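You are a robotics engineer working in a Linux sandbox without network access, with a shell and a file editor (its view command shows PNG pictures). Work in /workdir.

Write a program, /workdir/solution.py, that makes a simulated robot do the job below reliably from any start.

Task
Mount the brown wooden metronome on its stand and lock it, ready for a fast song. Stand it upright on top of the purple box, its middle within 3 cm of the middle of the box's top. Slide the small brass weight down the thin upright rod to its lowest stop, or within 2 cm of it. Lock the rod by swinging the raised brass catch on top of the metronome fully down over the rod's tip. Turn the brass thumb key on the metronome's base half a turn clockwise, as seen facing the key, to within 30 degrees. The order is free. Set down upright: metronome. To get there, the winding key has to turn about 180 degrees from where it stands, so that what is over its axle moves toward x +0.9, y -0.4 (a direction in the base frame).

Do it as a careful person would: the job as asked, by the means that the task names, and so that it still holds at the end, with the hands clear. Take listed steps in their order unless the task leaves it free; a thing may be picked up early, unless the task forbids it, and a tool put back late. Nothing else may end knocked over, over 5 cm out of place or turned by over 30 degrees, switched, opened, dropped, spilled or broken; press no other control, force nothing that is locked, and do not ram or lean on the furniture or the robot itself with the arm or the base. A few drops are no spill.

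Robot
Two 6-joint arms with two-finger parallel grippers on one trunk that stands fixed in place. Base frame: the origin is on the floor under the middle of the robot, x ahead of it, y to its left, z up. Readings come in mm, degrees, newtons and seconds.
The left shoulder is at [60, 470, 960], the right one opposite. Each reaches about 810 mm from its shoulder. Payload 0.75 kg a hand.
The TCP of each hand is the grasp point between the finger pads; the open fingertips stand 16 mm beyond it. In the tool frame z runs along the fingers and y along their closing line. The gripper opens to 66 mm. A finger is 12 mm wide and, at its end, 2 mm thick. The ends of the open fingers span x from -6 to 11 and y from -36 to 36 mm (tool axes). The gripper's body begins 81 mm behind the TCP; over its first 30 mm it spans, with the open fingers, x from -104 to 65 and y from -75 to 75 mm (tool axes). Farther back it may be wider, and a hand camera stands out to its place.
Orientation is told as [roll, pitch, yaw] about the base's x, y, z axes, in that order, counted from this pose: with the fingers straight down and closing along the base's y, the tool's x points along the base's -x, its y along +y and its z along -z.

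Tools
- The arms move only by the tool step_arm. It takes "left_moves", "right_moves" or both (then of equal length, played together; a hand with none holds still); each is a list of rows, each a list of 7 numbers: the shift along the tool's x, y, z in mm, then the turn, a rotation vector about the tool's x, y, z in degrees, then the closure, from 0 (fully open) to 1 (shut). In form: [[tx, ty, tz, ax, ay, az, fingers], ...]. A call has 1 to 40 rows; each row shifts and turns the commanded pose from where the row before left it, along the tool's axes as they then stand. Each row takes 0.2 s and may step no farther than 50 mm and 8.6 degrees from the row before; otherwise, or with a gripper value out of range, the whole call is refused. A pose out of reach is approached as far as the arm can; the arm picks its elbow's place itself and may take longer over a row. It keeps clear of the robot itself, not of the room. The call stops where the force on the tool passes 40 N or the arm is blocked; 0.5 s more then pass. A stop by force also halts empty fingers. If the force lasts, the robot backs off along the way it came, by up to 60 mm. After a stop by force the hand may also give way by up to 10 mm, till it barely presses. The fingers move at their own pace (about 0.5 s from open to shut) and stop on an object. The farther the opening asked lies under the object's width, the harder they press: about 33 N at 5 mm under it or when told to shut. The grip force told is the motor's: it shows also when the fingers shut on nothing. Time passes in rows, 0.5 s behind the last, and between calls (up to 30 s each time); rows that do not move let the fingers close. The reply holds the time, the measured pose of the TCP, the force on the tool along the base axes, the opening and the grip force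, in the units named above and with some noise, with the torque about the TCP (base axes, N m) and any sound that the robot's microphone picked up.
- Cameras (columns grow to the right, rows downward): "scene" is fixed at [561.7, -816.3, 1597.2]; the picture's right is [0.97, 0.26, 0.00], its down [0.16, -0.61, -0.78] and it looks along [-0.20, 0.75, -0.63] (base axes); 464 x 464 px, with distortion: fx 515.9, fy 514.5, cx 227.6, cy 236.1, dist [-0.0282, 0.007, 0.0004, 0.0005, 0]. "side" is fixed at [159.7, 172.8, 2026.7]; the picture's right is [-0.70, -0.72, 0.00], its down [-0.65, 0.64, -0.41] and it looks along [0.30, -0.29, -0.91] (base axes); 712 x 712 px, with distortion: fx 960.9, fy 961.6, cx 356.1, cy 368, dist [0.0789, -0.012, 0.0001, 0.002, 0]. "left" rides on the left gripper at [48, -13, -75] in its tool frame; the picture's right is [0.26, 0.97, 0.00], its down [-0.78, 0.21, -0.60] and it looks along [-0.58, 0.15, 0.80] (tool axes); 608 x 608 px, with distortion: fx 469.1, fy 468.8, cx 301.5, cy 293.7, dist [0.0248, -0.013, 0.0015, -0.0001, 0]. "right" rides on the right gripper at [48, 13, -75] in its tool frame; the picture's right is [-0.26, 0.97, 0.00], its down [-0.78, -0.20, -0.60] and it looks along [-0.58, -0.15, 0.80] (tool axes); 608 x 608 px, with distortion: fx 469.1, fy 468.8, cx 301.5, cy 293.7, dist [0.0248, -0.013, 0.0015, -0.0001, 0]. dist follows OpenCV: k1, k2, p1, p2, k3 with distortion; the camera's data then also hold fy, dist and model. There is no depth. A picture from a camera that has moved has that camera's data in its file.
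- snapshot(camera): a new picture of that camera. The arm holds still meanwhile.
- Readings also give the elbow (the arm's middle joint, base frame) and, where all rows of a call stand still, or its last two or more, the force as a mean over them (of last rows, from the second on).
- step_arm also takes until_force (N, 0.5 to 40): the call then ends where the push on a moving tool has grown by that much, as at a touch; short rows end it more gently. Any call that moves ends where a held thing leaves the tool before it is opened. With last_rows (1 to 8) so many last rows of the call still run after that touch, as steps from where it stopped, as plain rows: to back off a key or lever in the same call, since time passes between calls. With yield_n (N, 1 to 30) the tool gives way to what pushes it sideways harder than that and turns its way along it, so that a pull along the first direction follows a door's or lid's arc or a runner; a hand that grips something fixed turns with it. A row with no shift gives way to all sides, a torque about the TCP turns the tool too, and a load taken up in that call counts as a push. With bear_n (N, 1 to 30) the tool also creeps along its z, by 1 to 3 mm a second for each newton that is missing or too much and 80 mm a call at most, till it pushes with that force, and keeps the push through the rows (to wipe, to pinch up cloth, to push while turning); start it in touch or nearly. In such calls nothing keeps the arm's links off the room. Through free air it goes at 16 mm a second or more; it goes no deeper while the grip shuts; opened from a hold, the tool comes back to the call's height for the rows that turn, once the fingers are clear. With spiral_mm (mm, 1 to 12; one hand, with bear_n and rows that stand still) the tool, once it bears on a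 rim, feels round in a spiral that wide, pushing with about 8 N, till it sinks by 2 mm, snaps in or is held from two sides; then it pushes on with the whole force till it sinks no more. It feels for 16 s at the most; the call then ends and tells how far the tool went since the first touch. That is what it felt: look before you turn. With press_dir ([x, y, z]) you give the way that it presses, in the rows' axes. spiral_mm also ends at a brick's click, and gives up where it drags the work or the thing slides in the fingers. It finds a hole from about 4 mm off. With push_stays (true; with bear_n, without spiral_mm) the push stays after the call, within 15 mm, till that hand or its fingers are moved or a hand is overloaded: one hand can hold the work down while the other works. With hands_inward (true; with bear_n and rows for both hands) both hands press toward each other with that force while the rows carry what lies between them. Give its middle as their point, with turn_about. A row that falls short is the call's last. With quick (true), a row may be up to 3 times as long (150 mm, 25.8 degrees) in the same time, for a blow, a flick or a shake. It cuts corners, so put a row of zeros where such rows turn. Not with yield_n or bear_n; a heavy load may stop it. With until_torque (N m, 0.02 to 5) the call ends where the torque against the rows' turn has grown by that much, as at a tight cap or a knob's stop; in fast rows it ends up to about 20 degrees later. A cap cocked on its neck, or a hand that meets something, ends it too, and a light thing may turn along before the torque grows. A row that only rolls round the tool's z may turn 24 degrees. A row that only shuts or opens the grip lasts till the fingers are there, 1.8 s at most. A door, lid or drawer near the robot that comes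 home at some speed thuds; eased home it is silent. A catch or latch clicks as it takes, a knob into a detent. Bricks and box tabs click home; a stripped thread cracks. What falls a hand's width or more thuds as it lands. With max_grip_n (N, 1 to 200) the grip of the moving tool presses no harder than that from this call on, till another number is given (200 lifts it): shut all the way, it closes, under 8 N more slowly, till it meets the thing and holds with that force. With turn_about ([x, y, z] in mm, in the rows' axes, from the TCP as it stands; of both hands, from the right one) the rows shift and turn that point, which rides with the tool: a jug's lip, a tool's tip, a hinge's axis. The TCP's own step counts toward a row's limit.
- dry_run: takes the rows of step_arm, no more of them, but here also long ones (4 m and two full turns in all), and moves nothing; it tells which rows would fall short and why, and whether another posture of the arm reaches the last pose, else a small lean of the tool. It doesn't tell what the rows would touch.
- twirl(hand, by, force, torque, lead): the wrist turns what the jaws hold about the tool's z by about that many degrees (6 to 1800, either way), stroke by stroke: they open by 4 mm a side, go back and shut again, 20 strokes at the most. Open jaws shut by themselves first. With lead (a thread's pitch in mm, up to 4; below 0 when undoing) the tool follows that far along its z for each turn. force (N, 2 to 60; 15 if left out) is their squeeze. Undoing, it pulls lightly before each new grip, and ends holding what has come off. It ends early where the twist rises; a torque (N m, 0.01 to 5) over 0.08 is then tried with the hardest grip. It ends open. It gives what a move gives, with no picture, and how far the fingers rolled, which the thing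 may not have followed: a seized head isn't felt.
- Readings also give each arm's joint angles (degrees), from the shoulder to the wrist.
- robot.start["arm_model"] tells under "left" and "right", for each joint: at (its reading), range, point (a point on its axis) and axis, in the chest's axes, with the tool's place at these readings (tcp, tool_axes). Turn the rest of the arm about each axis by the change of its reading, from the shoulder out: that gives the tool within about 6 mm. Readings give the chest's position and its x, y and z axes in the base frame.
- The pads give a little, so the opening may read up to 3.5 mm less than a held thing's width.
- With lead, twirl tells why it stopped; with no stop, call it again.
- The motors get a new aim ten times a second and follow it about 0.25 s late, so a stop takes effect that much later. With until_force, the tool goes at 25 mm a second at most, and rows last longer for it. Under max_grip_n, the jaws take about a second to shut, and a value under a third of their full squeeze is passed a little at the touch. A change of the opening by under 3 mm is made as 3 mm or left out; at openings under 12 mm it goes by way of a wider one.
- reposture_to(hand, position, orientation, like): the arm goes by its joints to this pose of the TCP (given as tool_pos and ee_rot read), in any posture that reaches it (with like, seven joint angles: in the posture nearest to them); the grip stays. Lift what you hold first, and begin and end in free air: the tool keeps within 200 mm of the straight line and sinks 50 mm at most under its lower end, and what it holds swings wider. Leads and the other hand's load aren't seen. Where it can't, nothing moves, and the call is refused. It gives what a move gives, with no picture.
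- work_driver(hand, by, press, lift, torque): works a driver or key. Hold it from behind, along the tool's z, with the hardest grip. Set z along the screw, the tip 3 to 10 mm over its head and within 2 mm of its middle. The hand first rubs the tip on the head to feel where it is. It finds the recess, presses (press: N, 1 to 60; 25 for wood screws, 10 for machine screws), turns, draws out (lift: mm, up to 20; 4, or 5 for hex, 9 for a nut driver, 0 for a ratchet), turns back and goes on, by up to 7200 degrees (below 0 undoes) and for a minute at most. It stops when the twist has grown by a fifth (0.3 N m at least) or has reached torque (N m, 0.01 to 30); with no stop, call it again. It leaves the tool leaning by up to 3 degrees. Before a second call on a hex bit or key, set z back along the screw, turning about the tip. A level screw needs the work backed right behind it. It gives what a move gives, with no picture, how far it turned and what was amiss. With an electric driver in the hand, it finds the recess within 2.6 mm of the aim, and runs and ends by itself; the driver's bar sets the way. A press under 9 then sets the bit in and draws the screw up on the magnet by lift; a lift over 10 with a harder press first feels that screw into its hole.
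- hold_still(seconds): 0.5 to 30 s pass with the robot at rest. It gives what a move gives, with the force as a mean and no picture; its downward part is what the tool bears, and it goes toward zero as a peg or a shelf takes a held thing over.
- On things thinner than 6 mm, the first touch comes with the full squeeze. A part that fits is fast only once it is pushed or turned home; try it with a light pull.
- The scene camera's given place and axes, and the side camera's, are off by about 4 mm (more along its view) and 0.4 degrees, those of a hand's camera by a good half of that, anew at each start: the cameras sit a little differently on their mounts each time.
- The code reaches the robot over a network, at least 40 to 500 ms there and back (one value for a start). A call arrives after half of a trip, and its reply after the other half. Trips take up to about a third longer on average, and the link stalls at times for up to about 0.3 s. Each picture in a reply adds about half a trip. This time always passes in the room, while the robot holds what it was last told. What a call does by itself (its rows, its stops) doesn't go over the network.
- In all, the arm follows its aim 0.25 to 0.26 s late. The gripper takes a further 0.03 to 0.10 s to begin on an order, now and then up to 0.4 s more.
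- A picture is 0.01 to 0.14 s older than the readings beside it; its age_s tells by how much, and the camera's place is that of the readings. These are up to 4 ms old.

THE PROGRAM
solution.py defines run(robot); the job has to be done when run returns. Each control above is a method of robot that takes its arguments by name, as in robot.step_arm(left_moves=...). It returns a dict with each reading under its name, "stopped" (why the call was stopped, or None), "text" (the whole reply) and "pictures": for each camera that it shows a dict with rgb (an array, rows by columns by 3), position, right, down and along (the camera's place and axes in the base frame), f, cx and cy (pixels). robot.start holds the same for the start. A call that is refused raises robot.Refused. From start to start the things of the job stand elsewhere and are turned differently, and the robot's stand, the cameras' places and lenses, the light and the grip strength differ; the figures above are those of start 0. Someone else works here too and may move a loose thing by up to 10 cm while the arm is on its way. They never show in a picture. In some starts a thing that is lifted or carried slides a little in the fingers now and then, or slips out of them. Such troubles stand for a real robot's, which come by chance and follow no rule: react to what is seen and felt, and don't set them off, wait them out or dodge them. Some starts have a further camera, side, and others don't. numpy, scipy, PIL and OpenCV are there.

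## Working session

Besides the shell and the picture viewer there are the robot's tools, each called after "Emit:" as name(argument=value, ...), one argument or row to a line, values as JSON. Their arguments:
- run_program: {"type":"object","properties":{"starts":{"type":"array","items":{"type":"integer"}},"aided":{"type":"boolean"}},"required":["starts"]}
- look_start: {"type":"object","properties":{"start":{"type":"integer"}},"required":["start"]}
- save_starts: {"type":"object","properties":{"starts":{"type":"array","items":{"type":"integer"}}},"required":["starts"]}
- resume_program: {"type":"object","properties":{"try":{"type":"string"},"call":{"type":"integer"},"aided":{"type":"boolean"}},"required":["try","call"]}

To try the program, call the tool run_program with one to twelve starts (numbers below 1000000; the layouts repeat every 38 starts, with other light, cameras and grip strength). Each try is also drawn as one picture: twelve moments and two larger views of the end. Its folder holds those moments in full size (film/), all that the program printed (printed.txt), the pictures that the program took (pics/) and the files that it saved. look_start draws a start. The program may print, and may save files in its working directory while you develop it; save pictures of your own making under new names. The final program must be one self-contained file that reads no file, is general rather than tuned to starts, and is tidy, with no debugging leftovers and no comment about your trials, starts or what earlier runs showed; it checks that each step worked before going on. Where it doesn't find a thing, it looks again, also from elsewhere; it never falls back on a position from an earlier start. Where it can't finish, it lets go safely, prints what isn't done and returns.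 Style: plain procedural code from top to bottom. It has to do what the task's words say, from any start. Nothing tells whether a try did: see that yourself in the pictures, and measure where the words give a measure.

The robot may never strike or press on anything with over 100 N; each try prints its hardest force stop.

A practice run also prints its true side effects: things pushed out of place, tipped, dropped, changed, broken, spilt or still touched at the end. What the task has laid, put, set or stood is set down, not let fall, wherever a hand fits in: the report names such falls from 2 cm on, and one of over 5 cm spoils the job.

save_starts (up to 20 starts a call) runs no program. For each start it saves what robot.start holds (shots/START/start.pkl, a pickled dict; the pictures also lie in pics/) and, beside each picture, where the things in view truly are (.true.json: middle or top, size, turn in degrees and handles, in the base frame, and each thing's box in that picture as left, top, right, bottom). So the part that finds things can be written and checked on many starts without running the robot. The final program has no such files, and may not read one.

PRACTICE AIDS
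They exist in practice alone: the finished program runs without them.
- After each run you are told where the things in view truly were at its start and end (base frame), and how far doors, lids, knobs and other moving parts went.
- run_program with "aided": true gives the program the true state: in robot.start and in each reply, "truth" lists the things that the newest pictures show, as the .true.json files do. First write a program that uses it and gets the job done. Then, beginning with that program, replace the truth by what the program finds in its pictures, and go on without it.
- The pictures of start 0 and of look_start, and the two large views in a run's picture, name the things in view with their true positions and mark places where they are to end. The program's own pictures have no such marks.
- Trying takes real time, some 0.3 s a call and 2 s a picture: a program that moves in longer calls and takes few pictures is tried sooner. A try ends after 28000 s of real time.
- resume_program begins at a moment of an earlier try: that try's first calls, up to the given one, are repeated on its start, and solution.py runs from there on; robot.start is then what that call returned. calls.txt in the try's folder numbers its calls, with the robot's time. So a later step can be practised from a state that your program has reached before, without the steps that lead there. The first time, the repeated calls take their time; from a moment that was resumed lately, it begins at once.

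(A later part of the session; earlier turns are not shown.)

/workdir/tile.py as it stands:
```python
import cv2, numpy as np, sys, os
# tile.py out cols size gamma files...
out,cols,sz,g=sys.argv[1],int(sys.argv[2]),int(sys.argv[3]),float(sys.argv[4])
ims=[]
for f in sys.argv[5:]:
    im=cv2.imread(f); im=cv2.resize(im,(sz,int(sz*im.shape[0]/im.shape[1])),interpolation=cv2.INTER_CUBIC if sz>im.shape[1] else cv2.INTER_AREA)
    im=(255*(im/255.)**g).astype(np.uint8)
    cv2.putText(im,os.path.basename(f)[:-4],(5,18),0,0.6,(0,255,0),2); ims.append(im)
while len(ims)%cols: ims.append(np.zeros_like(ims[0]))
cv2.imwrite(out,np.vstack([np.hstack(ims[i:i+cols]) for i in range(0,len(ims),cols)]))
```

```bash
cd /workdir; ls -l --time-style=full-iso runs/006*/solution.py runs/006*/log.txt | awk '{print $7,$9}'; cat runs/006_start26/log.txt
```

```text
12:38:49.859675038 runs/006_start15/log.txt
12:33:08.463658717 runs/006_start15/solution.py
12:37:50.839672216 runs/006_start26/log.txt
12:33:07.486074502 runs/006_start26/solution.py
12:37:41.394565327 runs/006_start4/log.txt
12:33:24.786348371 runs/006_start4/solution.py
12:37:58.207878041 runs/006_start7/log.txt
12:33:18.403512470 runs/006_start7/solution.py
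PLAN weight:r50(1.0) catch:r40(1.0) carry:r10->box[482.  84.]-9(0.8) key:r0(1.0)
  #1 t=6.4 r 16r f=[-12  -6  -5] gap=66.0 q=[ 18   5  88  38  70 -71] | M [471 -83 993] yaw -9.0 tilt 0 w=45.0 c=80.0 k=-0.0 p=0.0  
  #2 snap right
sight metronome 0.85/2817 change [ 3.9  5.3 -1.3  0.1 -0.2 -0.1] off [-0.2 -0.3  0.   0.   0.6  0. ] at [473. -80. 880.  -9.]
  #3 t=9.3 r 7r f=[-13  -9  -5] gap=66.0 q=[ 27  14  77  34  67 -61] | M [471 -83 993] yaw -9.0 tilt 0 w=45.0 c=80.0 k=-0.0 p=0.0  
  #4 snap right
sight metronome 0.83/2891 change [-0.7 -0.8  2.8 -0.  -0.1 -0. ] off [-0.3  0.1 -0.1  0.4  0.7 -0.7] at [473. -80. 880.  -9.]
  #5 t=11.6 r 2r f=[-14  -7  -6] gap=12.4 q=[ 27  14  77  34  67 -61] | M [471 -83 993] yaw -9.0 tilt 0 w=45.0 c=80.0 k=-0.0 p=0.0  
  #6 t=13.1 r 4r f=[-14  -9  -5] gap=12.4 q=[ 30  17  74  33  65 -59] | M [471 -83 993] yaw -9.0 tilt 0 w=45.0 c=80.0 k=-0.0 p=0.0  
  #7 t=14.2 r 2r f=[-16  -8  -7] gap=12.4 q=[ 30  17  74  33  66 -59] | M [471 -83 993] yaw -9.0 tilt 0 w=45.0 c=80.0 k=-0.0 p=0.0  
  #8 t=17.9 r 15r f=[ 4 -1 13] gap=12.4 q=[ 31  20  82  37  56 -65] | M [471 -83 993] yaw -9.0 tilt 0 w=-0.0 c=80.0 k=0.0 p=0.7  
  #9 t=22.1 r 17r f=[ 3  3 -6] gap=12.4 q=[ 18   6  87  37  70 -70] | M [471 -83 993] yaw -9.0 tilt 0 w=-0.0 c=80.0 k=0.0 p=-0.5  
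  #10 t=23.6 r 2r f=[10  3 -1] gap=66.0 q=[ 18   6  87  37  70 -70] | M [471 -83 993] yaw -9.0 tilt 0 w=-0.0 c=80.0 k=0.0 p=-0.5  
  #11 snap right
sight metronome 0.78/2632 change [-0.  -1.5  0.8  0.   0.2  0. ] off [-0.3  0.1 -0.   0.4  0.7 -0.7] at [473. -81. 880.  -8.]
PLAN catch:r40(1.0) carry:r10->box[483.  86.]-23(0.9) key:r0(1.0)
  #12 t=28.1 r 3r f=[16  4  3] gap=66.0 q=[ 14   5  95  50  66 -82] | M [471 -83 993] yaw -9.0 tilt 0 w=-0.0 c=80.0 k=0.0 p=-0.5  
  #13 snap right
sight metronome 0.83/2415 change [ 1.7 -0.3  1.   0.2 -0.3 -3.1] off [-0.2 -0.   0.1  0.2  0.5 -0.4] at [474. -81. 880. -12.]
  #14 t=31.1 r 7r f=[-13  -7  -5] gap=66.0 q=[ 24   8  87  46  60 -69] | M [471 -83 993] yaw -9.0 tilt 0 w=-0.0 c=80.0 k=0.0 p=-0.5  
  #15 snap right
sight metronome 0.79/2287 change [-0.7 -0.1  0.4 -0.  -0.   0.2] off [-0.2 -0.   0.1  0.3  0.5 -0.5] at [474. -81. 880. -12.]
  #16 t=33.6 r 2r f=[-9 -5 -3] gap=6.0 q=[ 24   8  87  46  60 -69] | M [471 -83 993] yaw -9.0 tilt 0 w=-0.0 c=80.0 k=0.0 p=-0.5  
  #17 t=35.9 r 8r f=[-15  -7 -10] gap=6.0 q=[ 25  11  69  40  70 -56] | M [471 -83 993] yaw -9.0 tilt 0 w=-0.0 c=80.0 k=0.0 p=-0.5  
  #18 t=38.1 r 7r f=[-18 -11 -12] gap=6.0 q=[ 32  20  54  36  70 -48] | M [471 -83 993] yaw -9.0 tilt 0 w=-0.0 c=80.0 k=0.0 p=-0.5  
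  #19 t=40.1 r 7r f=[19 12 10] gap=6.0 q=[ 32  19  60  37  66 -51] | M [471 -83 993] yaw -9.0 tilt 0 w=-0.0 c=80.0 k=0.0 p=-0.5  
  #20 t=41.9 r 5r f=[18 12  9] gap=6.0 q=[ 31  17  64  38  65 -53] | M [471 -83 993] yaw -9.0 tilt 0 w=-0.0 c=80.0 k=0.0 p=-0.5  
  #21 t=43.6 r 5r f=[18 10  9] gap=6.0 q=[ 30  15  68  40  64 -55] | M [471 -83 993] yaw -9.0 tilt 0 w=-0.0 c=59.9 k=0.0 p=-0.5  
  #22 t=45.5 r 6r f=[16 10  6] gap=6.0 q=[ 29  14  72  41  63 -58] | M [471 -83 993] yaw -9.0 tilt 0 w=-0.0 c=35.1 k=-0.0 p=-0.5  
  #23 t=47.0 r 4r f=[15 10  9] gap=6.0 q=[ 29  13  74  41  62 -60] | M [471 -83 993] yaw -9.0 tilt 0 w=-0.0 c=26.5 k=-0.0 p=-0.5  
  #24 t=48.8 r 5r f=[ 6  4 12] gap=6.0 q=[ 29  13  75  42  60 -60] | M [470 -88 995] yaw -9.0 tilt 3 w=-0.0 c=26.6 k=-0.0 p=-0.5  
  #25 t=52.3 r 14r f=[2 0 6] gap=6.0 q=[ 24   8  86  46  60 -69] | M [471 -83 993] yaw -9.0 tilt 0 w=-0.0 c=26.6 k=-0.0 p=-0.5  
  #26 t=54.2 r 2r f=[-6 -2 -5] gap=66.0 q=[ 24   8  86  46  60 -69] | M [471 -83 993] yaw -9.0 tilt 0 w=-0.0 c=26.6 k=-0.0 p=-0.5  
  #27 snap right
sight metronome 0.82/1975 change [-0.3 -0.9 -0.  -0.  -0.2 -0.1] off [-0.2  0.   0.1  0.3  0.5 -0.4] at [473. -82. 880. -12.]
  #28 t=57.2 r 6r f=[15  6  1] gap=66.0 q=[ 15   2  99  50  62 -80] | M [471 -83 993] yaw -9.0 tilt 0 w=-0.0 c=26.6 k=-0.0 p=-0.5  
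PLAN carry:r10->box[483.  86.]-12(1.0) key:r0(1.0)
  #29 t=65.3 r 29r f=[-11  -1   2] gap=66.0 q=[  8  11 120 -85 -69  50] | M [471 -83 993] yaw -9.0 tilt 0 w=-0.0 c=26.6 k=-0.0 p=-0.5  
  #30 snap right
sight metronome 0.86/2018 change [ 0.6 -1.5  2.3  0.4 -0.1 -0.2] off [-0.2  0.  -0.1 -0.   0.6 -0.1] at [473. -83. 880. -12.]
  #31 t=68.4 r 8r f=[-11  -6   1] gap=66.0 q=[ 18  12 110 -82 -60  58] | M [471 -83 993] yaw -9.0 tilt 0 w=-0.0 c=26.6 k=-0.0 p=-0.5  
  #32 snap right
sight metronome 0.80/2161 change [-0.6 -0.6  0.6  0.1 -0.1 -0. ] off [-0.1  0.1 -0.1 -0.1  0.7 -0.1] at [473. -83. 880. -12.]
  #33 t=71.3 r 5r f=[-12  -7  -1] gap=66.0 q=[ 23  12 104 -83 -55  64] | M [471 -83 993] yaw -9.0 tilt 0 w=-0.0 c=26.6 k=-0.0 p=-0.5  
  #34 t=73.2 r 6r f=[-12  -9   0] gap=66.0 q=[ 27  16  98 -82 -51  66] | M [471 -83 993] yaw -9.0 tilt 0 w=-0.0 c=26.6 k=-0.0 p=-0.5  
  #35 snap right
  #36 t=74.8 r 2r f=[-8 -6  0] gap=46.4 q=[ 27  16  98 -82 -51  67] | M [473 -82 993] yaw -10.0 tilt 0 w=-0.0 c=26.7 k=-0.0 p=-0.4  
  #37 t=78.0 r 12r f=[  8   3 -10] gap=46.4 q=[ 27  13  88 -96 -51  86] | M [ 473  -83 1066] yaw -9.0 tilt 1 w=0.0 c=26.6 k=-0.0 p=-0.4  
  #38 snap right
  #39 t=82.5 r 16r f=[-18 -18  -9] gap=46.4 q=[  43   36   50 -113  -39  111] | M [ 483   86 1065] yaw -10.0 tilt 1 w=0.0 c=26.6 k=-0.0 p=-0.3  
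  #40 snap right
  #41 t=84.3 r 4r f=[14 11  1] gap=46.4 q=[  43   35   55 -107  -37  104] | M [ 483   85 1058] yaw -10.0 tilt 0 w=-0.0 c=26.5 k=-0.0 p=-0.3  
  #42 t=86.4 r 2r f=[-2  0 -1] gap=65.6 q=[  43   35   55 -108  -37  104] | M [ 483   85 1057] yaw -10.0 tilt 0 w=-0.0 c=26.5 k=-0.0 p=-0.2  
  #43 t=90.4 r 16r f=[13 10 -1] gap=65.6 q=[ 31  16  99 -81 -48  66] | M [ 483   85 1057] yaw -10.0 tilt 0 w=-0.0 c=26.5 k=-0.0 p=-0.2  
  #44 snap right
sight metronome 0.87/2109 change [ 1.8 -1.1 -1.3 -0.1  0.   0.6] off [-0.1  0.  -0.1 -0.1  0.7 -0. ] at [484.  86. 945. -11.]
PLAN key:r0(1.0)
  #45 t=95.1 r 14r f=[2 2 5] gap=65.6 q=[ 25  30 106 -62 -66 -52] | M [ 483   85 1057] yaw -10.0 tilt 0 w=-0.0 c=26.5 k=-0.0 p=-0.2  
  #46 snap right
sight metronome 0.85/1827 change [-0.4 -0.5  0.9  0.1  0.1  0.3] off [-0.1  0.1 -0.2 -0.1  0.7 -0. ] at [484.  85. 945. -11.]
  #47 t=97.6 r 6r f=[-11  -8   3] gap=65.6 q=[ 29  34  98 -61 -62 -50] | M [ 483   85 1057] yaw -10.0 tilt 0 w=-0.0 c=26.5 k=-0.0 p=-0.2  
  #48 snap right
sight metronome 0.84/1809 change [-0.4 -0.8 -0.1  0.1  0.1  0.1] off [-0.1 -0.  -0.1 -0.1  0.7 -0.1] at [483.  85. 945. -11.]
  #49 t=99.7 r 2r f=[-12  -7   4] gap=21.6 q=[ 29  34  97 -61 -62 -49] | M [ 483   85 1057] yaw -10.0 tilt 0 w=-0.0 c=26.5 k=-0.0 p=-0.2  
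  #50 t=101.5 r 5r f=[-12  -9   4] gap=21.6 q=[ 33  38  90 -60 -58 -47] | M [ 483   85 1057] yaw -10.0 tilt 0 w=-0.0 c=26.5 k=-0.0 p=-0.2  
  #51 t=103.4 r 6r f=[-12 -11   4] gap=21.6 q=[ 36  41  84 -58 -54 -46] | M [ 483   85 1057] yaw -10.0 tilt 0 w=-0.0 c=26.5 k=-0.0 p=-0.2  
  #52 snap right
  #53 t=105.0 r 2r f=[-11 -10   4] gap=4.8 q=[ 36  41  84 -58 -54 -46] | M [ 483   85 1058] yaw -10.0 tilt 0 w=-0.0 c=26.5 k=-0.0 p=-0.1  
  #54 t=107.4 r 8r f=[-6 -8  4] gap=5.2 q=[ 36  42  83 -58 -54  -1] | M [ 484   86 1058] yaw -9.0 tilt 0 w=-0.0 c=26.7 k=44.4 p=-12.0  
  #55 t=109.7 r 8r f=[-11  -8   4] gap=5.2 q=[ 36  42  83 -58 -54  44] | M [ 484   86 1058] yaw -10.0 tilt 0 w=-0.0 c=26.7 k=89.7 p=-4.4  
  #56 t=112.0 r 8r f=[-3 -3  3] gap=5.2 q=[ 36  42  83 -58 -53  89] | M [ 485   88 1058] yaw -10.0 tilt 0 w=-0.0 c=26.7 k=134.2 p=19.2  
  #57 t=114.3 r 8r f=[-6 -6  3] gap=4.8 q=[ 36  42  83 -58 -53 134] | M [ 486   89 1058] yaw -10.0 tilt 0 w=-0.0 c=26.7 k=179.0 p=-23.0  
  #58 snap right
  #59 t=116.8 r 2r f=[ 2  3 -1] gap=22.0 q=[ 36  42  83 -58 -53 134] | M [ 486   89 1057] yaw -10.0 tilt 0 w=-0.0 c=26.7 k=179.1 p=-9.0  
  #60 t=119.9 r 12r f=[14  9 -8] gap=22.0 q=[ 28  33 100 -61 -63 130] | M [ 486   89 1057] yaw -10.0 tilt 0 w=-0.0 c=26.7 k=179.1 p=17.0  
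  #61 t=121.2 r 2r f=[12  8 -8] gap=65.6 q=[ 28  33 100 -61 -63 130] | M [ 486   89 1057] yaw -10.0 tilt 0 w=-0.0 c=26.7 k=179.1 p=-14.7  
  #62 snap right
sight metronome 0.82/809 change [ 2.6  3.7 -1.6 -0.1  0.1  0.7] off [-0.1 -0.1  0.  -0.1  0.7 -0.1] at [486.  87. 945. -10.]
  #63 t=129.8 r 35r f=[ 3  1 -6] gap=65.6 q=[  0 -19  90   1 108   0] | M [ 486   89 1057] yaw -10.0 tilt 0 w=-0.0 c=26.7 k=179.1 p=-16.6  
```

```bash
cd /workdir; for s in 4 7; do cut -c1-190 runs/006_start$s/log.txt | grep -v snap; done
```

```text
PLAN weight:r50(1.0) catch:r40(1.0) carry:lS30->box[571.  78.]-30(1.0) key:r0(1.0)
  #1 t=5.9 r 13r f=[10  4  6] gap=66.0 q=[ 30 -24 118  24  52 -39] | M [ 396 -116  993] yaw -30.0 tilt 0 w=45.0 c=80.0 k=-0.0 p=0.0  
sight metronome 0.88/2744 change [ -1.9  -0.7 -14.5  -2.5  -3.3   2.1] off [-0.4 -0.5 -0.1  2.9 -0.7  2.1] at [ 397. -109.  880.  -30.]
  #3 t=9.2 r 8r f=[-9 -9 -4] gap=66.0 q=[ 39 -11 107  14  48 -30] | M [ 396 -116  993] yaw -30.0 tilt 0 w=45.0 c=80.0 k=-0.0 p=0.0  
sight metronome 0.84/3016 change [-1.4  0.1  1.5  0.  -0.   0.1] off [-0.6 -0.3 -0.1  3.4 -0.7  1.3] at [ 397. -109.  880.  -30.]
  #5 t=12.0 r 2r f=[-8 -6 -4] gap=12.1 q=[ 39 -10 107  14  48 -30] | M [ 396 -116  993] yaw -30.0 tilt 0 w=45.0 c=80.0 k=-0.0 p=0.0  
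  #6 t=13.6 r 4r f=[-10  -8  -5] gap=12.1 q=[ 41  -5 103  15  46 -30] | M [ 396 -116  993] yaw -30.0 tilt 0 w=45.0 c=80.0 k=-0.0 p=0.0  
  #7 t=17.1 r 14r f=[ 4  1 16] gap=12.2 q=[ 42  -1 110  19  34 -35] | M [ 396 -116  993] yaw -30.0 tilt 0 w=-0.0 c=80.0 k=0.0 p=0.4  
  #8 t=21.3 r 17r f=[ 1  3 -8] gap=12.1 q=[ 32 -23 118  20  52 -39] | M [ 396 -116  993] yaw -30.0 tilt 0 w=-0.0 c=80.0 k=-0.0 p=-0.3  
  #9 t=22.9 r 2r f=[ 2  1 -7] gap=66.0 q=[ 32 -23 118  20  52 -39] | M [ 396 -116  993] yaw -30.0 tilt 0 w=-0.0 c=80.0 k=-0.0 p=-0.3  
sight metronome 0.85/2786 change [-0.3  0.3 -0.1 -0.1 -0.2 -0.2] off [-0.6 -0.3 -0.1  3.4 -0.7  1.4] at [ 397. -108.  880.  -30.]
PLAN catch:r40(1.0) carry:lS30->box[572.  84.]-30(1.0) key:r0(1.0)
  #11 t=26.7 r 3r f=[10  7  4] gap=66.0 q=[ 30 -26 127  34  41 -52] | M [ 396 -116  993] yaw -30.0 tilt 0 w=-0.0 c=80.0 k=-0.0 p=-0.3  
sight metronome 0.85/2406 change [ 0.1  0.4 -0.1 -0.1 -0.1 -0.2] off [-0.6 -0.3 -0.   3.4 -0.8  1.5] at [ 397. -108.  880.  -30.]
  #13 t=29.8 r 7r f=[-8 -8 -5] gap=66.0 q=[ 37 -16 114  25  39 -40] | M [ 396 -116  993] yaw -30.0 tilt 0 w=-0.0 c=80.0 k=-0.0 p=-0.3  
sight metronome 0.77/2166 change [-0.4  0.1  0.4  0.   0.  -0.3] off [-0.7 -0.3  0.   3.5 -0.7  1.3] at [ 397. -108.  880.  -30.]
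  #15 t=32.6 r 2r f=[-7 -4 -1] gap=4.3 q=[ 37 -16 114  25  39 -40] | M [ 396 -116  993] yaw -30.0 tilt 0 w=-0.0 c=80.0 k=-0.0 p=-0.3  
  #16 t=35.0 r 8r f=[-9 -7 -9] gap=4.3 q=[ 38 -14  98  18  52 -30] | M [ 396 -116  993] yaw -30.0 tilt 0 w=-0.0 c=80.0 k=-0.0 p=-0.3  
  #17 t=37.1 r 7r f=[-10 -11  -8] gap=4.3 q=[ 42  -2  86  14  50 -25] | M [ 396 -116  993] yaw -30.0 tilt 0 w=-0.0 c=80.0 k=-0.0 p=-0.3  
  #18 t=39.3 r 7r f=[12 11  8] gap=4.3 q=[ 42  -3  90  16  47 -27] | M [ 396 -116  993] yaw -30.0 tilt 0 w=-0.0 c=80.0 k=-0.0 p=-0.3  
  #19 t=40.9 r 4r f=[12 11  8] gap=4.3 q=[ 41  -5  93  17  46 -28] | M [ 396 -116  993] yaw -30.0 tilt 0 w=-0.0 c=75.5 k=-0.0 p=-0.3  
  #20 t=42.4 r 4r f=[11 10  8] gap=4.3 q=[ 41  -7  96  18  45 -30] | M [ 396 -116  993] yaw -30.0 tilt 0 w=-0.0 c=53.7 k=0.0 p=-0.3  
  #21 t=44.2 r 5r f=[12 10  7] gap=4.3 q=[ 40  -8 100  19  43 -31] | M [ 396 -116  993] yaw -30.0 tilt 0 w=-0.0 c=27.9 k=0.0 p=-0.3  
  #22 t=45.7 r 4r f=[11 11  7] gap=4.3 q=[ 40  -8 102  20  42 -32] | M [ 396 -116  993] yaw -30.0 tilt 0 w=-0.0 c=-0.0 k=0.0 p=-0.3  
  #23 t=47.1 r 3r f=[ 3  3 14] gap=4.3 q=[ 40  -8 102  21  40 -33] | M [ 396 -116  993] yaw -30.0 tilt 0 w=-0.0 c=-0.0 k=0.0 p=-0.3  
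  #24 t=50.4 r 13r f=[-1  0  6] gap=4.3 q=[ 37 -16 115  26  39 -41] | M [ 396 -116  993] yaw -30.0 tilt 0 w=-0.0 c=-0.0 k=0.0 p=-0.3  
  #25 t=52.1 r 2r f=[0 0 5] gap=65.9 q=[ 37 -16 115  26  39 -40] | M [ 396 -116  993] yaw -30.0 tilt 0 w=-0.0 c=-0.0 k=0.0 p=-0.3  
sight metronome 0.84/2126 change [-0.2 -0.7 -0.8 -0.1 -0.1 -0.1] off [-0.6 -0.3  0.   3.5 -0.7  1.4] at [ 396. -108.  880.  -31.]
  #27 t=55.2 r 6r f=[9 9 2] gap=65.9 q=[ 30 -27 128  34  41 -52] | M [ 396 -116  993] yaw -30.0 tilt 0 w=-0.0 c=-0.0 k=0.0 p=-0.3  
PLAN carry:lS30->box[571.  84.]-31(1.0) key:r0(1.0)
  #28 t=60.3 r 15r f=[-10   0 -13] gap=65.9 q=[  0 -19  90  -4 109  -2] | M [ 396 -116  993] yaw -30.0 tilt 0 w=-0.0 c=-0.0 k=0.0 p=-0.3  
  #29 t=66.3 l 26r f=[ 0 -1  5] gap=66.0 q=[ 83  10  99 -66  49  89] | M [ 396 -116  993] yaw -30.0 tilt 0 w=-0.0 c=-0.0 k=0.0 p=-0.3  
sight metronome 0.80/1830 change [15.9  8.3  3.1  3.7 -1.6 -0.8] off [ 0.9 -0.8  0.1  2.6 -0.5  1.5] at [ 400. -112.  880.  -31.]
  #31 t=69.6 l 9r f=[-6 15 -2] gap=66.0 q=[ 74  20  82 -61  45  74] | M [ 396 -116  993] yaw -30.0 tilt 0 w=-0.0 c=-0.0 k=0.0 p=-0.3  
sight metronome 0.83/1395 change [ 1.3 -4.3 -0.7  0.5 -0.   1. ] off [ 0.9 -0.9  0.1  2.8 -0.7  1.5] at [ 399. -116.  880.  -30.]
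  #33 t=72.3 l 5r f=[-6 19 -5] gap=66.0 q=[ 71  28  68 -55  47  64] | M [ 396 -116  993] yaw -30.0 tilt 0 w=-0.0 c=-0.0 k=0.0 p=-0.3  
  #34 t=73.4 l 2r f=[-2  7  1] gap=66.0 q=[ 71  28  68 -55  47  65] | M [ 396 -116  993] yaw -30.0 tilt 0 w=-0.0 c=-0.0 k=0.0 p=-0.3  
  #35 t=75.4 l 6r f=[-9 22 -5] gap=66.0 q=[ 68  35  57 -51  48  58] | M [ 396 -116  993] yaw -30.0 tilt 0 w=-0.0 c=-0.0 k=0.0 p=-0.3  
  #37 t=77.2 l 2r f=[-7 14  0] gap=55.0 q=[ 68  35  57 -51  48  57] | M [ 398 -113  994] yaw -30.0 tilt 1 w=-0.0 c=-0.0 k=0.0 p=-0.3  
  #38 t=78.7 l 4r f=[ -5  12 -11] gap=55.0 q=[ 68  35  53 -48  50  53] | M [ 398 -111 1009] yaw -31.0 tilt 1 w=-0.0 c=-0.0 k=0.0 p=-0.3  
  #40 t=80.6 l 24r f=[-3  8 -3] gap=54.8 q=[ 66  34  54 -44  50  49] | M [ 412  -95 1000] yaw -31.0 tilt 3 w=-0.0 c=-0.0 k=0.0 p=0.2 stopped in row 4 (left hand): the force on the tool passe
  #42 t=89.8 l 40r f=[ 15 -22  -1] gap=55.6 q=[ 49  24  69 -32  37  33] | M [ 511   18 1004] yaw -27.0 tilt 1 w=-0.0 c=20.3 k=0.0 p=0.3  
  #43 t=95.4 l 24r f=[  1  -4 -11] gap=55.6 q=[ 38  22  69 -16  34  14] | M [ 568   87 1025] yaw -27.0 tilt 2 w=0.0 c=20.4 k=0.0 p=0.3  
  #44 t=96.8 l 2r f=[ 4 -3 -7] gap=65.8 q=[ 38  21  69 -16  33  13] | M [ 564   78 1000] yaw -18.0 tilt 6 w=-0.0 c=79.9 k=0.0 p=2.1  
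  #45 t=100.7 l 16r f=[11 -9  4] gap=65.6 q=[ 42  -9 110 -33  24  32] | M [552  71 993] yaw -18.0 tilt 0 w=-0.0 c=79.3 k=0.0 p=0.6  
sight metronome 0.62/812 change [ 16.7 -28.5  -8.4  -0.2   1.1   3.6] off [ 0.2 -0.7 -0.4  3.5 -1.7  0.2] at [576.  50. 945. -27.]
PLAN key:r0(1.0)
  #47 t=105.6 l 15r f=[ 2 -1 -8] gap=65.6 q=[  1 -20  92  -3 110   1] | M [552  71 993] yaw -18.0 tilt 0 w=-0.0 c=79.3 k=0.0 p=0.6  
  #48 t=111.4 r 25r f=[3 2 6] gap=65.9 q=[ 26  28 109 -50 -57 -62] | M [552  71 993] yaw -18.0 tilt 0 w=-0.0 c=79.3 k=0.0 p=0.6  
sight metronome FAILED
FAILED
  #50 t=118.0 r 25r f=[ 2  1 -8] gap=65.9 q=[  2 -19  91  -4 110  -2] | M [552  71 993] yaw -18.0 tilt 0 w=-0.0 c=79.3 k=0.0 p=0.6  
PLAN carry:rB50->tab[ 362. -154.]-166(1.0) weight:l40(1.0) catch:l20(0.8) carry:l30->box[568.  75.]-151(0.9) key:l0(1.0)
  #1 t=4.7 r 10r f=[6 6 9] gap=66.1 q=[ 51 -42 129  -6  54  10] | M [ 362 -154  993] yaw 134.0 tilt 0 w=45.0 c=80.0 k=-0.0 p=0.0  
sight metronome 0.85/1424 change [-4.8  2.2 -7.9  1.5 -4.1 -2.7] off [ 0.4 -0.3  0.1 -2.  -1.  -3.4] at [ 367. -155.  880.  134.]
  #3 t=7.7 r 9r f=[-10  -7  -6] gap=66.1 q=[ 47 -26 118   0  50   7] | M [ 362 -154  993] yaw 134.0 tilt 0 w=45.0 c=80.0 k=-0.0 p=0.0  
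sight metronome 0.83/1237 change [-2.   0.4  1.6 -0.1  0.3 -0.4] off [ 0.6  0.   0.  -2.2 -1.2 -2.8] at [ 368. -155.  880.  134.]
  #5 t=9.9 r 5r f=[ -8 -10  -6] gap=66.1 q=[ 46 -20 116  -2  45   8] | M [ 362 -154  993] yaw 134.0 tilt 0 w=45.0 c=80.0 k=-0.0 p=0.0  
  #6 t=10.9 r 2r f=[-5 -7 -6] gap=66.1 q=[ 46 -20 116  -1  46   8] | M [ 362 -154  993] yaw 134.0 tilt 0 w=45.0 c=80.0 k=-0.0 p=0.0  
  #7 t=13.0 r 7r f=[-10  -8  -5] gap=66.1 q=[ 46 -11 107  -1  45   7] | M [ 362 -154  993] yaw 134.0 tilt 0 w=45.0 c=80.0 k=-0.0 p=0.0  
  #9 t=14.9 r 2r f=[-6 -7  1] gap=47.5 q=[ 46 -11 107  -1  45   7] | M [ 363 -154  993] yaw 134.0 tilt 0 w=45.0 c=80.0 k=0.0 p=0.2  
  #10 t=16.4 r 4r f=[ -3  -1 -15] gap=47.5 q=[ 46 -11 104   0  49   6] | M [ 359 -156 1007] yaw 135.0 tilt 1 w=45.0 c=80.0 k=0.0 p=0.2  
  #12 t=20.4 r 16r f=[-16  -7 -13] gap=47.3 q=[ 28   4  87  41  81 -77] | M [ 358 -155 1009] yaw -165.0 tilt 1 w=45.0 c=80.0 k=0.0 p=-0.2  
  #14 t=22.4 r 6r f=[ 8  2 13] gap=47.3 q=[ 28   4  90  42  78 -80] | M [ 361 -152  993] yaw -165.0 tilt 1 w=44.9 c=80.0 k=0.0 p=-0.2  
  #15 t=23.7 r 2r f=[3 0 5] gap=66.1 q=[ 28   4  90  42  78 -80] | M [ 361 -154  993] yaw -165.0 tilt 0 w=44.9 c=80.0 k=0.0 p=-0.2  
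  #16 t=27.7 r 17r f=[-14   1  -7] gap=66.1 q=[  3   3  90  42  95 -97] | M [ 361 -154  993] yaw -165.0 tilt 0 w=44.9 c=80.0 k=0.0 p=-0.2  
sight metronome 0.84/1425 change [-2.7  1.6 -3.4  0.3  0.2  0.6] off [ 0.6 -0.2 -0.  -2.  -0.7 -2.9] at [ 362. -155.  880. -165.]
PLAN weight:l40(1.0) catch:l20(0.7) carry:l30->box[571.  73.]-150(0.9) key:l0(1.0)
  #18 t=34.6 r 18r f=[12  0  9] gap=66.1 q=[ -1 -19  91   3 109   2] | M [ 361 -154  993] yaw -165.0 tilt 0 w=44.9 c=80.0 k=0.0 p=-0.2  
  #19 t=38.6 l 17r f=[-6 10 -1] gap=66.1 q=[ 56  10  92  26  34 -34] | M [ 361 -154  993] yaw -165.0 tilt 0 w=44.9 c=80.0 k=0.0 p=-0.2  
sight metronome 0.89/2812 change [-14.8  -1.8  -0.9   0.2  -8.8   5.2] off [ 1.4 -0.1 -0.  -4.  -1.  -6.1] at [ 365. -155.  880. -166.]
  #21 t=41.9 l 9r f=[-12  19  -7] gap=66.1 q=[ 57  24  69  24  42 -21] | M [ 361 -154  993] yaw -165.0 tilt 0 w=44.9 c=80.0 k=0.0 p=-0.2  
sight metronome 0.86/2796 change [ 0.8 -1.1  2.1 -0.1 -0.2 -0.5] off [ 1.4  0.1 -0.1 -4.1 -1.4 -5.9] at [ 365. -156.  880. -166.]
  #23 t=44.2 l 2r f=[-10  14  -5] gap=11.7 q=[ 57  24  68  24  42 -20] | M [ 361 -154  993] yaw -165.0 tilt 0 w=44.9 c=80.0 k=0.0 p=-0.2  
  #24 t=45.6 l 4r f=[-14  22 -10] gap=11.7 q=[ 58  30  58  22  46 -18] | M [ 361 -154  993] yaw -165.0 tilt 0 w=44.9 c=80.0 k=0.0 p=-0.2  
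  #25 t=49.2 l 15r f=[  7 -10  10] gap=11.7 q=[ 58  33  64  27  36 -24] | M [ 361 -154  993] yaw -165.0 tilt 0 w=-0.0 c=79.9 k=0.0 p=-0.0  
  #26 t=53.1 l 16r f=[ 10 -16   2] gap=11.7 q=[ 54  10  90  33  36 -32] | M [ 361 -154  993] yaw -165.0 tilt 0 w=-0.0 c=79.9 k=0.0 p=-0.3  
  #27 t=54.7 l 2r f=[ 11 -16   4] gap=65.9 q=[ 54  10  90  33  37 -32] | M [ 361 -154  993] yaw -165.0 tilt 0 w=-0.0 c=79.9 k=0.0 p=-0.3  
sight metronome 0.90/2702 change [-0.8  0.2 -0.9 -0.2 -0.2 -0.3] off [ 1.4  0.2 -0.  -3.9 -1.5 -6.3] at [ 366. -156.  880. -166.]
PLAN catch:l20(0.8) carry:l20->box[573.  72.]-151(0.8) key:l0(1.0)
  #29 t=59.3 l 8r f=[ 11 -12  -2] gap=65.9 q=[  51    9  109  111   24 -111] | M [ 361 -154  993] yaw -165.0 tilt 0 w=-0.0 c=79.9 k=0.0 p=-0.3  
sight metronome 0.89/2082 change [-1.8 -1.9 -2.9 -0.3 -0.  -0. ] off [ 1.3  0.2 -0.3 -4.1 -1.1 -6.1] at [ 366. -156.  880. -166.]
  #31 t=62.2 l 8r f=[-10  14  -2] gap=65.9 q=[ 55  17  91  83  20 -80] | M [ 361 -154  993] yaw -165.0 tilt 0 w=-0.0 c=79.9 k=0.0 p=-0.3  
sight metronome 0.84/2051 change [-0.1 -0.3 -0.5 -0.1  0.  -0.2] off [ 1.3  0.3 -0.4 -4.1 -1.1 -6.1] at [ 366. -156.  880. -167.]
  #33 t=64.7 l 2r f=[-10  13  -1] gap=4.9 q=[ 55  17  90  82  20 -78] | M [ 361 -154  993] yaw -165.0 tilt 0 w=-0.0 c=79.9 k=0.0 p=-0.3  
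  #34 t=67.2 l 9r f=[-13  16  -9] gap=4.9 q=[ 55  17  72  45  30 -39] | M [ 361 -154  993] yaw -165.0 tilt 0 w=-0.0 c=79.9 k=0.0 p=-0.3  
  #35 t=69.2 l 7r f=[-17  24 -12] gap=4.9 q=[ 58  33  46  33  37 -24] | M [ 361 -154  993] yaw -165.0 tilt 0 w=-0.0 c=79.9 k=0.0 p=-0.3  
  #36 t=70.2 l 2r f=[ 17 -26   7] gap=4.9 q=[ 58  33  46  34  37 -25] | M [ 361 -154  993] yaw -165.0 tilt 0 w=-0.0 c=79.9 k=0.0 p=-0.3  
  #37 t=72.2 l 7r f=[ 18 -22   7] gap=4.9 q=[ 58  31  53  37  32 -30] | M [ 361 -154  993] yaw -165.0 tilt 0 w=-0.0 c=78.3 k=0.0 p=-0.3  
  #38 t=73.7 l 4r f=[ 15 -22   7] gap=4.9 q=[ 57  28  58  41  31 -34] | M [ 361 -154  993] yaw -165.0 tilt 0 w=-0.0 c=55.9 k=0.0 p=-0.3  
  #39 t=75.1 l 4r f=[ 15 -21   6] gap=4.9 q=[ 57  26  64  44  28 -38] | M [ 361 -154  993] yaw -165.0 tilt 0 w=-0.0 c=35.5 k=0.0 p=-0.3  
  #40 t=76.7 l 5r f=[ 15 -20   4] gap=4.9 q=[ 57  25  68  50  26 -43] | M [ 361 -154  993] yaw -165.0 tilt 0 w=-0.0 c=0.1 k=0.0 p=-0.3  
  #41 t=77.9 l 3r f=[ 12 -19   4] gap=4.9 q=[ 57  24  70  52  25 -46] | M [ 361 -154  993] yaw -165.0 tilt 0 w=-0.0 c=-0.0 k=0.0 p=-0.2  
  #42 t=79.3 l 4r f=[  8 -10  12] gap=4.9 q=[ 56  24  71  54  24 -47] | M [ 361 -154  993] yaw -165.0 tilt 0 w=-0.0 c=-0.0 k=0.0 p=-0.2  
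  #43 t=83.2 l 16r f=[ 3 -3  4] gap=4.9 q=[ 54  17  90  82  21 -79] | M [ 361 -154  993] yaw -165.0 tilt 0 w=-0.0 c=-0.0 k=0.0 p=-0.2  
  #44 t=84.6 l 2r f=[-2  3  2] gap=66.1 q=[ 54  17  90  81  21 -78] | M [ 361 -154  993] yaw -165.0 tilt 0 w=-0.0 c=-0.0 k=0.0 p=-0.2  
sight metronome 0.86/2117 change [ 0.4 -1.   0.6  0.   0.  -0.4] off [ 1.3  0.3 -0.4 -4.1 -1.1 -6.1] at [ 366. -155.  880. -167.]
  #46 t=87.3 l 6r f=[ 10 -14  -1] gap=66.1 q=[  51    9  110  109   25 -110] | M [ 361 -154  993] yaw -165.0 tilt 0 w=-0.0 c=-0.0 k=0.0 p=-0.2  
PLAN carry:l20->box[573.  72.]-152(0.9) key:l0(1.0)
  #47 t=89.4 l 2r f=[ 0 -4  6] gap=66.1 q=[  51    9  110  110   25 -111] | M [ 361 -154  993] yaw -165.0 tilt 0 w=-0.0 c=-0.0 k=0.0 p=-0.2  
sight metronome 0.90/2176 change [-0.4  0.5 -0.6 -0.1 -0.1 -0. ] off [ 1.3  0.3 -0.4 -4.1 -1.1 -6.2] at [ 366. -155.  880. -167.]
  #49 t=92.5 l 8r f=[-8 15  0] gap=66.1 q=[ 55  20  89  86  21 -83] | M [ 361 -154  993] yaw -165.0 tilt 0 w=-0.0 c=-0.0 k=0.0 p=-0.2  
sight metronome 0.86/2514 change [ 0.4 -1.1  0.6  0.   0.  -0. ] off [ 1.3  0.3 -0.4 -4.1 -1.1 -6.2] at [ 366. -155.  880. -167.]
  #51 t=95.2 l 5r f=[-11  16  -2] gap=66.1 q=[ 56  25  78  69  22 -64] | M [ 361 -154  993] yaw -165.0 tilt 0 w=-0.0 c=-0.0 k=0.0 p=-0.2  
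  #52 t=96.2 l 2r f=[-8 13 -1] gap=66.1 q=[ 56  25  78  69  22 -64] | M [ 361 -154  993] yaw -165.0 tilt 0 w=-0.0 c=-0.0 k=0.0 p=-0.2  
  #53 t=97.2 l 2r f=[-6 13 -1] gap=66.1 q=[ 56  25  78  68  21 -63] | M [ 361 -154  993] yaw -165.0 tilt 0 w=-0.0 c=-0.0 k=0.0 p=-0.2  
  #54 t=98.2 l 2r f=[-4  4 -2] gap=66.1 q=[ 56  25  78  69  21 -64] | M [ 361 -154  993] yaw -165.0 tilt 0 w=-0.0 c=-0.0 k=0.0 p=-0.2  
  #55 t=100.0 l 6r f=[-12  18  -3] gap=66.1 q=[ 58  33  65  56  23 -51] | M [ 361 -154  993] yaw -165.0 tilt 0 w=-0.0 c=-0.0 k=0.0 p=-0.2  
  #57 t=101.5 l 2r f=[-5  8  0] gap=47.3 q=[ 58  33  64  56  23 -51] | M [ 361 -155  993] yaw -166.0 tilt 0 w=-0.0 c=-0.0 k=0.0 p=-0.3  
  #58 t=102.9 l 4r f=[ -3   3 -13] gap=47.2 q=[ 58  33  62  50  26 -44] | M [ 361 -160  999] yaw -166.0 tilt 5 w=-0.0 c=-0.0 k=0.0 p=-0.3  
  #60 t=106.0 l 26r f=[-7  6 -4] gap=0.0 q=[ 48  26  64  50  32 -43] | M [ 412 -118  993] yaw -167.0 tilt 0 w=-0.0 c=-0.0 k=0.0 p=0.4 stopped in row 9 (left hand): the held thing left the to
  #62 t=114.9 l 40r f=[-15  10  -5] gap=0.0 q=[ 32  24  67  61  37 -56] | M [ 412 -118  993] yaw -167.0 tilt 0 w=-0.0 c=-0.0 k=0.0 p=0.4  
  #63 t=117.9 l 12r f=[-21   8  -7] gap=0.0 q=[ 27  25  66  62  40 -58] | M [ 412 -118  993] yaw -167.0 tilt 0 w=-0.0 c=-0.0 k=0.0 p=0.4  
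  #64 t=119.3 l 2r f=[-4  4  0] gap=65.5 q=[ 27  25  66  62  40 -58] | M [ 412 -118  993] yaw -167.0 tilt 0 w=-0.0 c=-0.0 k=0.0 p=0.4  
  #65 t=123.1 l 16r f=[16 -6  0] gap=65.5 q=[ 14   4 105  84  44 -90] | M [ 412 -118  993] yaw -167.0 tilt 0 w=-0.0 c=-0.0 k=0.0 p=0.4  
sight metronome FAILED
FAILED
  #67 t=128.8 l 22r f=[ -1  -1 -11] gap=65.5 q=[  0 -20  92   4 110   8] | M [ 412 -118  993] yaw -167.0 tilt 0 w=-0.0 c=-0.0 k=0.0 p=0.4  
```

```bash
cd /workdir; cut -c1-190 runs/006_start15/log.txt | grep -v snap
```

```text
PLAN weight:r50(1.0) catch:r40(1.0) carry:rS10->box[447. 119.]-109(0.9) key:l0(1.0)
  #1 t=6.8 r 16r f=[ -6 -14  -6] gap=65.9 q=[ 68   5  88 -39  75  78] | M [ 481 -130  993] yaw -94.0 tilt 0 w=45.0 c=80.0 k=-0.0 p=0.0  
sight metronome 0.91/2924 change [ 1.5  3.  -3.7 -0.7 -1.4  1.1] off [ 0.3 -0.1  0.  -0.6 -0.5  1.8] at [ 485. -130.  880.  -94.]
  #3 t=10.7 r 7r f=[ -8 -10  -5] gap=65.9 q=[ 58  12  79 -36  72  66] | M [ 481 -130  993] yaw -94.0 tilt 0 w=45.0 c=80.0 k=-0.0 p=0.0  
sight metronome 0.85/3127 change [ 0.1 -0.1 -1.  -0.2 -0.1  0.3] off [ 0.3 -0.1  0.1 -0.7 -0.5  1.9] at [ 485. -130.  880.  -94.]
  #5 t=14.2 r 2r f=[ -9 -14  -7] gap=11.5 q=[ 58  12  79 -35  72  66] | M [ 481 -130  993] yaw -94.0 tilt 0 w=45.0 c=80.0 k=-0.0 p=0.0  
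  #6 t=16.1 r 4r f=[-11 -11  -5] gap=11.5 q=[ 54  14  78 -35  69  63] | M [ 481 -130  993] yaw -94.0 tilt 0 w=45.0 c=80.0 k=-0.0 p=0.0  
  #7 t=20.3 r 15r f=[ 3 10 18] gap=11.5 q=[ 53  17  86 -39  59  70] | M [ 481 -130  993] yaw -94.0 tilt 0 w=-0.0 c=80.0 k=0.0 p=-2.0  
  #8 t=24.8 r 17r f=[ 1 -1 -9] gap=11.5 q=[ 67   6  88 -38  76  75] | M [ 481 -130  993] yaw -94.0 tilt 0 w=-0.0 c=80.0 k=-0.0 p=1.6  
  #9 t=27.0 r 2r f=[1 2 2] gap=65.9 q=[ 67   6  88 -38  76  75] | M [ 481 -130  993] yaw -94.0 tilt 0 w=-0.0 c=80.0 k=-0.0 p=1.6  
sight metronome 0.78/2623 change [-0.4  0.1  0.6  0.1  0.   0.4] off [ 0.3 -0.2  0.2 -0.7 -0.6  2. ] at [ 485. -130.  880.  -93.]
PLAN catch:r40(1.0) carry:rS10->box[450. 119.]-108(0.9) key:l0(1.0)
  #11 t=32.6 r 3r f=[ 5 16  3] gap=65.9 q=[ 70   4  96 -50  72  86] | M [ 481 -130  993] yaw -94.0 tilt 0 w=-0.0 c=80.0 k=-0.0 p=1.6  
sight metronome 0.78/2216 change [-0.5 -0.2  0.3 -0.   0.  -0.2] off [ 0.3 -0.2  0.2 -0.7 -0.6  2. ] at [ 485. -130.  880.  -93.]
  #13 t=36.5 r 7r f=[ -8 -12  -5] gap=65.9 q=[ 62   9  86 -48  69  75] | M [ 481 -130  993] yaw -94.0 tilt 0 w=-0.0 c=80.0 k=-0.0 p=1.6  
sight metronome 0.72/2116 change [-0.3 -0.   1.1  0.   0.   0.2] off [ 0.3 -0.1  0.2 -0.8 -0.6  2. ] at [ 485. -130.  880.  -93.]
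  #15 t=39.9 r 2r f=[ -7 -11  -5] gap=5.9 q=[ 62   9  85 -47  69  75] | M [ 481 -130  993] yaw -94.0 tilt 0 w=-0.0 c=80.0 k=-0.0 p=1.6  
  #16 t=42.5 r 8r f=[-10 -16 -12] gap=5.9 q=[ 60  11  68 -44  78  62] | M [ 481 -130  993] yaw -94.0 tilt 0 w=-0.0 c=80.0 k=-0.0 p=1.6  
  #17 t=45.0 r 7r f=[-13 -15 -11] gap=5.9 q=[ 52  18  58 -40  75  54] | M [ 481 -130  993] yaw -94.0 tilt 0 w=-0.0 c=80.0 k=-0.0 p=1.6  
  #18 t=46.4 r 2r f=[-12 -17 -13] gap=5.9 q=[ 52  18  57 -40  75  54] | M [ 481 -130  993] yaw -94.0 tilt 0 w=-0.0 c=80.0 k=-0.0 p=1.6  
  #19 t=48.9 r 7r f=[14 19 10] gap=5.9 q=[ 52  17  64 -41  72  57] | M [ 481 -130  993] yaw -94.0 tilt 0 w=-0.0 c=80.0 k=-0.0 p=1.6  
  #20 t=50.8 r 4r f=[14 17  7] gap=5.9 q=[ 53  15  67 -42  72  59] | M [ 481 -130  993] yaw -94.0 tilt 0 w=-0.0 c=74.9 k=-0.0 p=1.6  
  #21 t=52.8 r 4r f=[12 16  9] gap=5.9 q=[ 54  14  70 -43  71  61] | M [ 481 -130  993] yaw -94.0 tilt 0 w=-0.0 c=53.8 k=-0.0 p=1.4  
  #22 t=54.8 r 5r f=[13 17  8] gap=5.9 q=[ 55  13  73 -44  70  64] | M [ 481 -130  993] yaw -94.0 tilt 0 w=-0.0 c=26.5 k=-0.0 p=1.4  
  #23 t=56.6 r 4r f=[12 15 10] gap=5.9 q=[ 55  12  75 -45  69  65] | M [ 479 -130  994] yaw -94.0 tilt 1 w=-0.0 c=26.4 k=-0.0 p=1.4  
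  #24 t=58.7 r 5r f=[ 3  3 13] gap=6.1 q=[ 55  12  76 -46  68  66] | M [ 476 -130  995] yaw -94.0 tilt 3 w=-0.0 c=26.5 k=-0.0 p=1.4  
  #25 t=62.5 r 13r f=[-1 -4  2] gap=5.9 q=[ 61   8  86 -48  69  75] | M [ 480 -130  993] yaw -95.0 tilt 0 w=-0.0 c=26.6 k=-0.0 p=1.4  
  #26 t=65.2 r 2r f=[3 3 2] gap=65.7 q=[ 61   8  86 -48  69  75] | M [ 480 -130  993] yaw -95.0 tilt 0 w=-0.0 c=26.6 k=-0.0 p=1.4  
sight metronome 0.67/1683 change [ 1.  -1.1  0.8  0.  -0.1 -3.4] off [ 0.3 -0.1  0.2 -0.8 -0.6  2.1] at [ 484. -130.  880.  -97.]
  #28 t=69.0 r 6r f=[5 7 4] gap=65.7 q=[ 71   7  92 -50  76  87] | M [ 480 -130  993] yaw -95.0 tilt 0 w=-0.0 c=26.6 k=-0.0 p=1.4  
PLAN carry:rS10->box[450. 119.]-112(0.9) key:l0(1.0)
  #29 t=79.0 r 38r f=[-14   0   0] gap=65.7 q=[  -5   19  107   83   83 -129] | M [ 480 -130  993] yaw -95.0 tilt 0 w=-0.0 c=26.6 k=-0.0 p=1.4  
sight metronome 0.77/1123 change [-0.5 -4.2  0.5 -0.6  0.2  1.7] off [ 0.1 -0.5  0.6 -0.6 -1.1  1.5] at [ 483. -130.  880.  -96.]
  #31 t=82.8 r 8r f=[-2 -2 -7] gap=65.7 q=[   6   18  102   87   77 -120] | M [ 480 -130  993] yaw -95.0 tilt 0 w=-0.0 c=26.6 k=-0.0 p=1.4  
sight metronome 0.76/1152 change [ 0.2 -1.6  1.3 -0.1  0.2  0.5] off [ 0.1 -0.5  0.7 -0.6 -1.3  1.5] at [ 483. -131.  880.  -96.]
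  #33 t=86.6 r 6r f=[-7 -4 -6] gap=65.7 q=[  12   18   97   88   71 -114] | M [ 480 -130  993] yaw -95.0 tilt 0 w=-0.0 c=26.6 k=-0.0 p=1.4  
  #34 t=88.0 r 2r f=[-13  -4   0] gap=65.7 q=[  12   18   97   89   71 -114] | M [ 480 -130  993] yaw -95.0 tilt 0 w=-0.0 c=26.6 k=-0.0 p=1.4  
  #35 t=90.2 r 6r f=[-16  -6  -1] gap=65.7 q=[  17   20   93   90   67 -113] | M [ 480 -130  993] yaw -95.0 tilt 0 w=-0.0 c=26.6 k=-0.0 p=1.4  
  #37 t=92.6 r 2r f=[-15  -7   0] gap=54.6 q=[  17   20   93   90   67 -113] | M [ 480 -130  993] yaw -95.0 tilt 0 w=-0.0 c=26.6 k=-0.0 p=1.4  
  #38 t=94.6 r 5r f=[  0   0 -14] gap=54.6 q=[  17   19   91   87   66 -108] | M [ 480 -131 1008] yaw -94.0 tilt 1 w=-0.0 c=26.6 k=-0.0 p=1.4  
  #40 t=101.0 r 23r f=[-15 -18  -6] gap=54.6 q=[ 50  32  60  62  22 -65] | M [ 444  121 1060] yaw -110.0 tilt 2 w=-0.0 c=26.6 k=-0.0 p=1.4  
  #42 t=103.6 r 3r f=[14 15  1] gap=54.6 q=[ 50  31  63  72  20 -76] | M [ 443  121 1058] yaw -110.0 tilt 0 w=-0.0 c=26.6 k=0.0 p=1.4  
  #43 t=105.3 r 2r f=[11 13 -2] gap=65.7 q=[ 50  31  63  72  20 -75] | M [ 443  121 1057] yaw -111.0 tilt 0 w=-0.0 c=26.6 k=0.0 p=1.4  
  #44 t=109.9 r 17r f=[12 12 -1] gap=65.7 q=[  43    7  111  123   32 -132] | M [ 443  121 1057] yaw -111.0 tilt 0 w=-0.0 c=26.6 k=0.0 p=1.4  
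sight metronome 0.74/1446 change [-3.9 -4.7 -4.1  0.1 -0.6  3.2] off [ 0.1 -0.3  0.3 -0.6 -1.   1.6] at [ 447.  126.  945. -108.]
PLAN key:l0(1.0)
  #46 t=119.0 r 32r f=[ 0 -1 -9] gap=65.7 q=[  0 -19  90   1 110  -2] | M [ 443  121 1057] yaw -111.0 tilt 0 w=-0.0 c=26.6 k=0.0 p=1.4  
  #47 t=126.2 l 31r f=[ 0 -2  6] gap=65.9 q=[ 86  11 143  71 -81  65] | M [ 443  121 1057] yaw -111.0 tilt 0 w=-0.0 c=26.6 k=0.0 p=1.4  
sight metronome 0.78/1745 change [-15.    2.6  -4.9  -0.4  -2.2   0.3] off [ 0.3  0.3 -0.8 -0.8  0.  -2.6] at [ 450.  125.  945. -109.]
  #49 t=129.5 l 5r f=[-5  9  5] gap=65.9 q=[ 76  12 140  62 -76  68] | M [ 443  121 1057] yaw -111.0 tilt 0 w=-0.0 c=26.6 k=0.0 p=1.4  
sight metronome 0.81/1412 change [ 0.2  0.6  1.2  0.3 -0.1 -0.1] off [ 0.3  0.2 -0.7 -0.8  0.2 -2.6] at [ 450.  125.  945. -109.]
  #51 t=132.7 l 2r f=[-2  4  2] gap=22.3 q=[ 76  12 140  61 -75  68] | M [ 443  121 1057] yaw -111.0 tilt 0 w=-0.0 c=26.6 k=0.0 p=1.4  
  #52 t=134.7 l 5r f=[-6 10  5] gap=22.3 q=[ 70  15 135  56 -71  68] | M [ 443  121 1057] yaw -111.0 tilt 0 w=-0.0 c=26.6 k=0.0 p=1.4  
  #53 t=137.0 l 6r f=[-6 10  5] gap=22.3 q=[ 66  17 131  52 -69  68] | M [ 443  121 1057] yaw -111.0 tilt 0 w=-0.0 c=26.6 k=0.0 p=1.4  
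  #55 t=139.5 l 2r f=[-6 11  6] gap=5.0 q=[ 65  17 131  52 -69  68] | M [ 443  120 1058] yaw -110.0 tilt 0 w=-0.0 c=26.6 k=-0.1 p=1.3  
  #56 t=142.1 l 8r f=[-3  2  1] gap=5.0 q=[ 65  17 131  52 -69  23] | M [ 444  120 1057] yaw -110.0 tilt 0 w=-0.0 c=26.7 k=44.9 p=-21.9  
  #57 t=144.8 l 8r f=[-5  9  6] gap=5.0 q=[ 65  18 131  51 -69 -21] | M [ 444  119 1058] yaw -110.0 tilt 0 w=-0.0 c=26.7 k=89.5 p=-21.4  
  #58 t=147.3 l 8r f=[-6  8  3] gap=5.0 q=[ 65  18 130  51 -69 -66] | M [ 445  119 1058] yaw -110.0 tilt 0 w=-0.0 c=26.7 k=134.3 p=-24.7  
  #59 t=150.0 l 8r f=[-5  3  1] gap=5.0 q=[  65   18  130   51  -69 -111] | M [ 445  118 1058] yaw -109.0 tilt 0 w=-0.0 c=26.7 k=178.6 p=-25.3  
  #61 t=152.6 l 2r f=[-2  3  2] gap=22.1 q=[  65   18  130   51  -69 -111] | M [ 445  118 1057] yaw -109.0 tilt 0 w=-0.0 c=26.7 k=178.8 p=-25.5  
  #62 t=156.2 l 12r f=[  5 -10 -10] gap=22.1 q=[  78   12  142   63  -77 -111] | M [ 445  118 1057] yaw -109.0 tilt 0 w=-0.0 c=26.7 k=178.8 p=-24.8  
  #63 t=157.8 l 2r f=[ 2 -6 -6] gap=65.7 q=[  78   12  142   63  -77 -112] | M [ 445  118 1057] yaw -109.0 tilt 0 w=-0.0 c=26.7 k=178.8 p=-8.9  
sight metronome 0.74/1310 change [ 0.7  3.2  1.4  0.2 -0.   2.5] off [ 0.2  0.2 -0.6 -0.9  0.3 -2.5] at [ 453.  123.  945. -107.]
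  #65 t=168.1 l 40r f=[-10   1 -11] gap=65.7 q=[  0 -20  92   0 109   3] | M [ 445  118 1057] yaw -109.0 tilt 0 w=-0.0 c=26.7 k=178.8 p=14.0  
```

```bash
cd /workdir; d=runs/006_start26; python tile.py pics/t.png 4 480 1 $d/fit_0{02,04,11,13,15,27,30,32,44,46,48,62}.jpg
```

```text
(no output)
```

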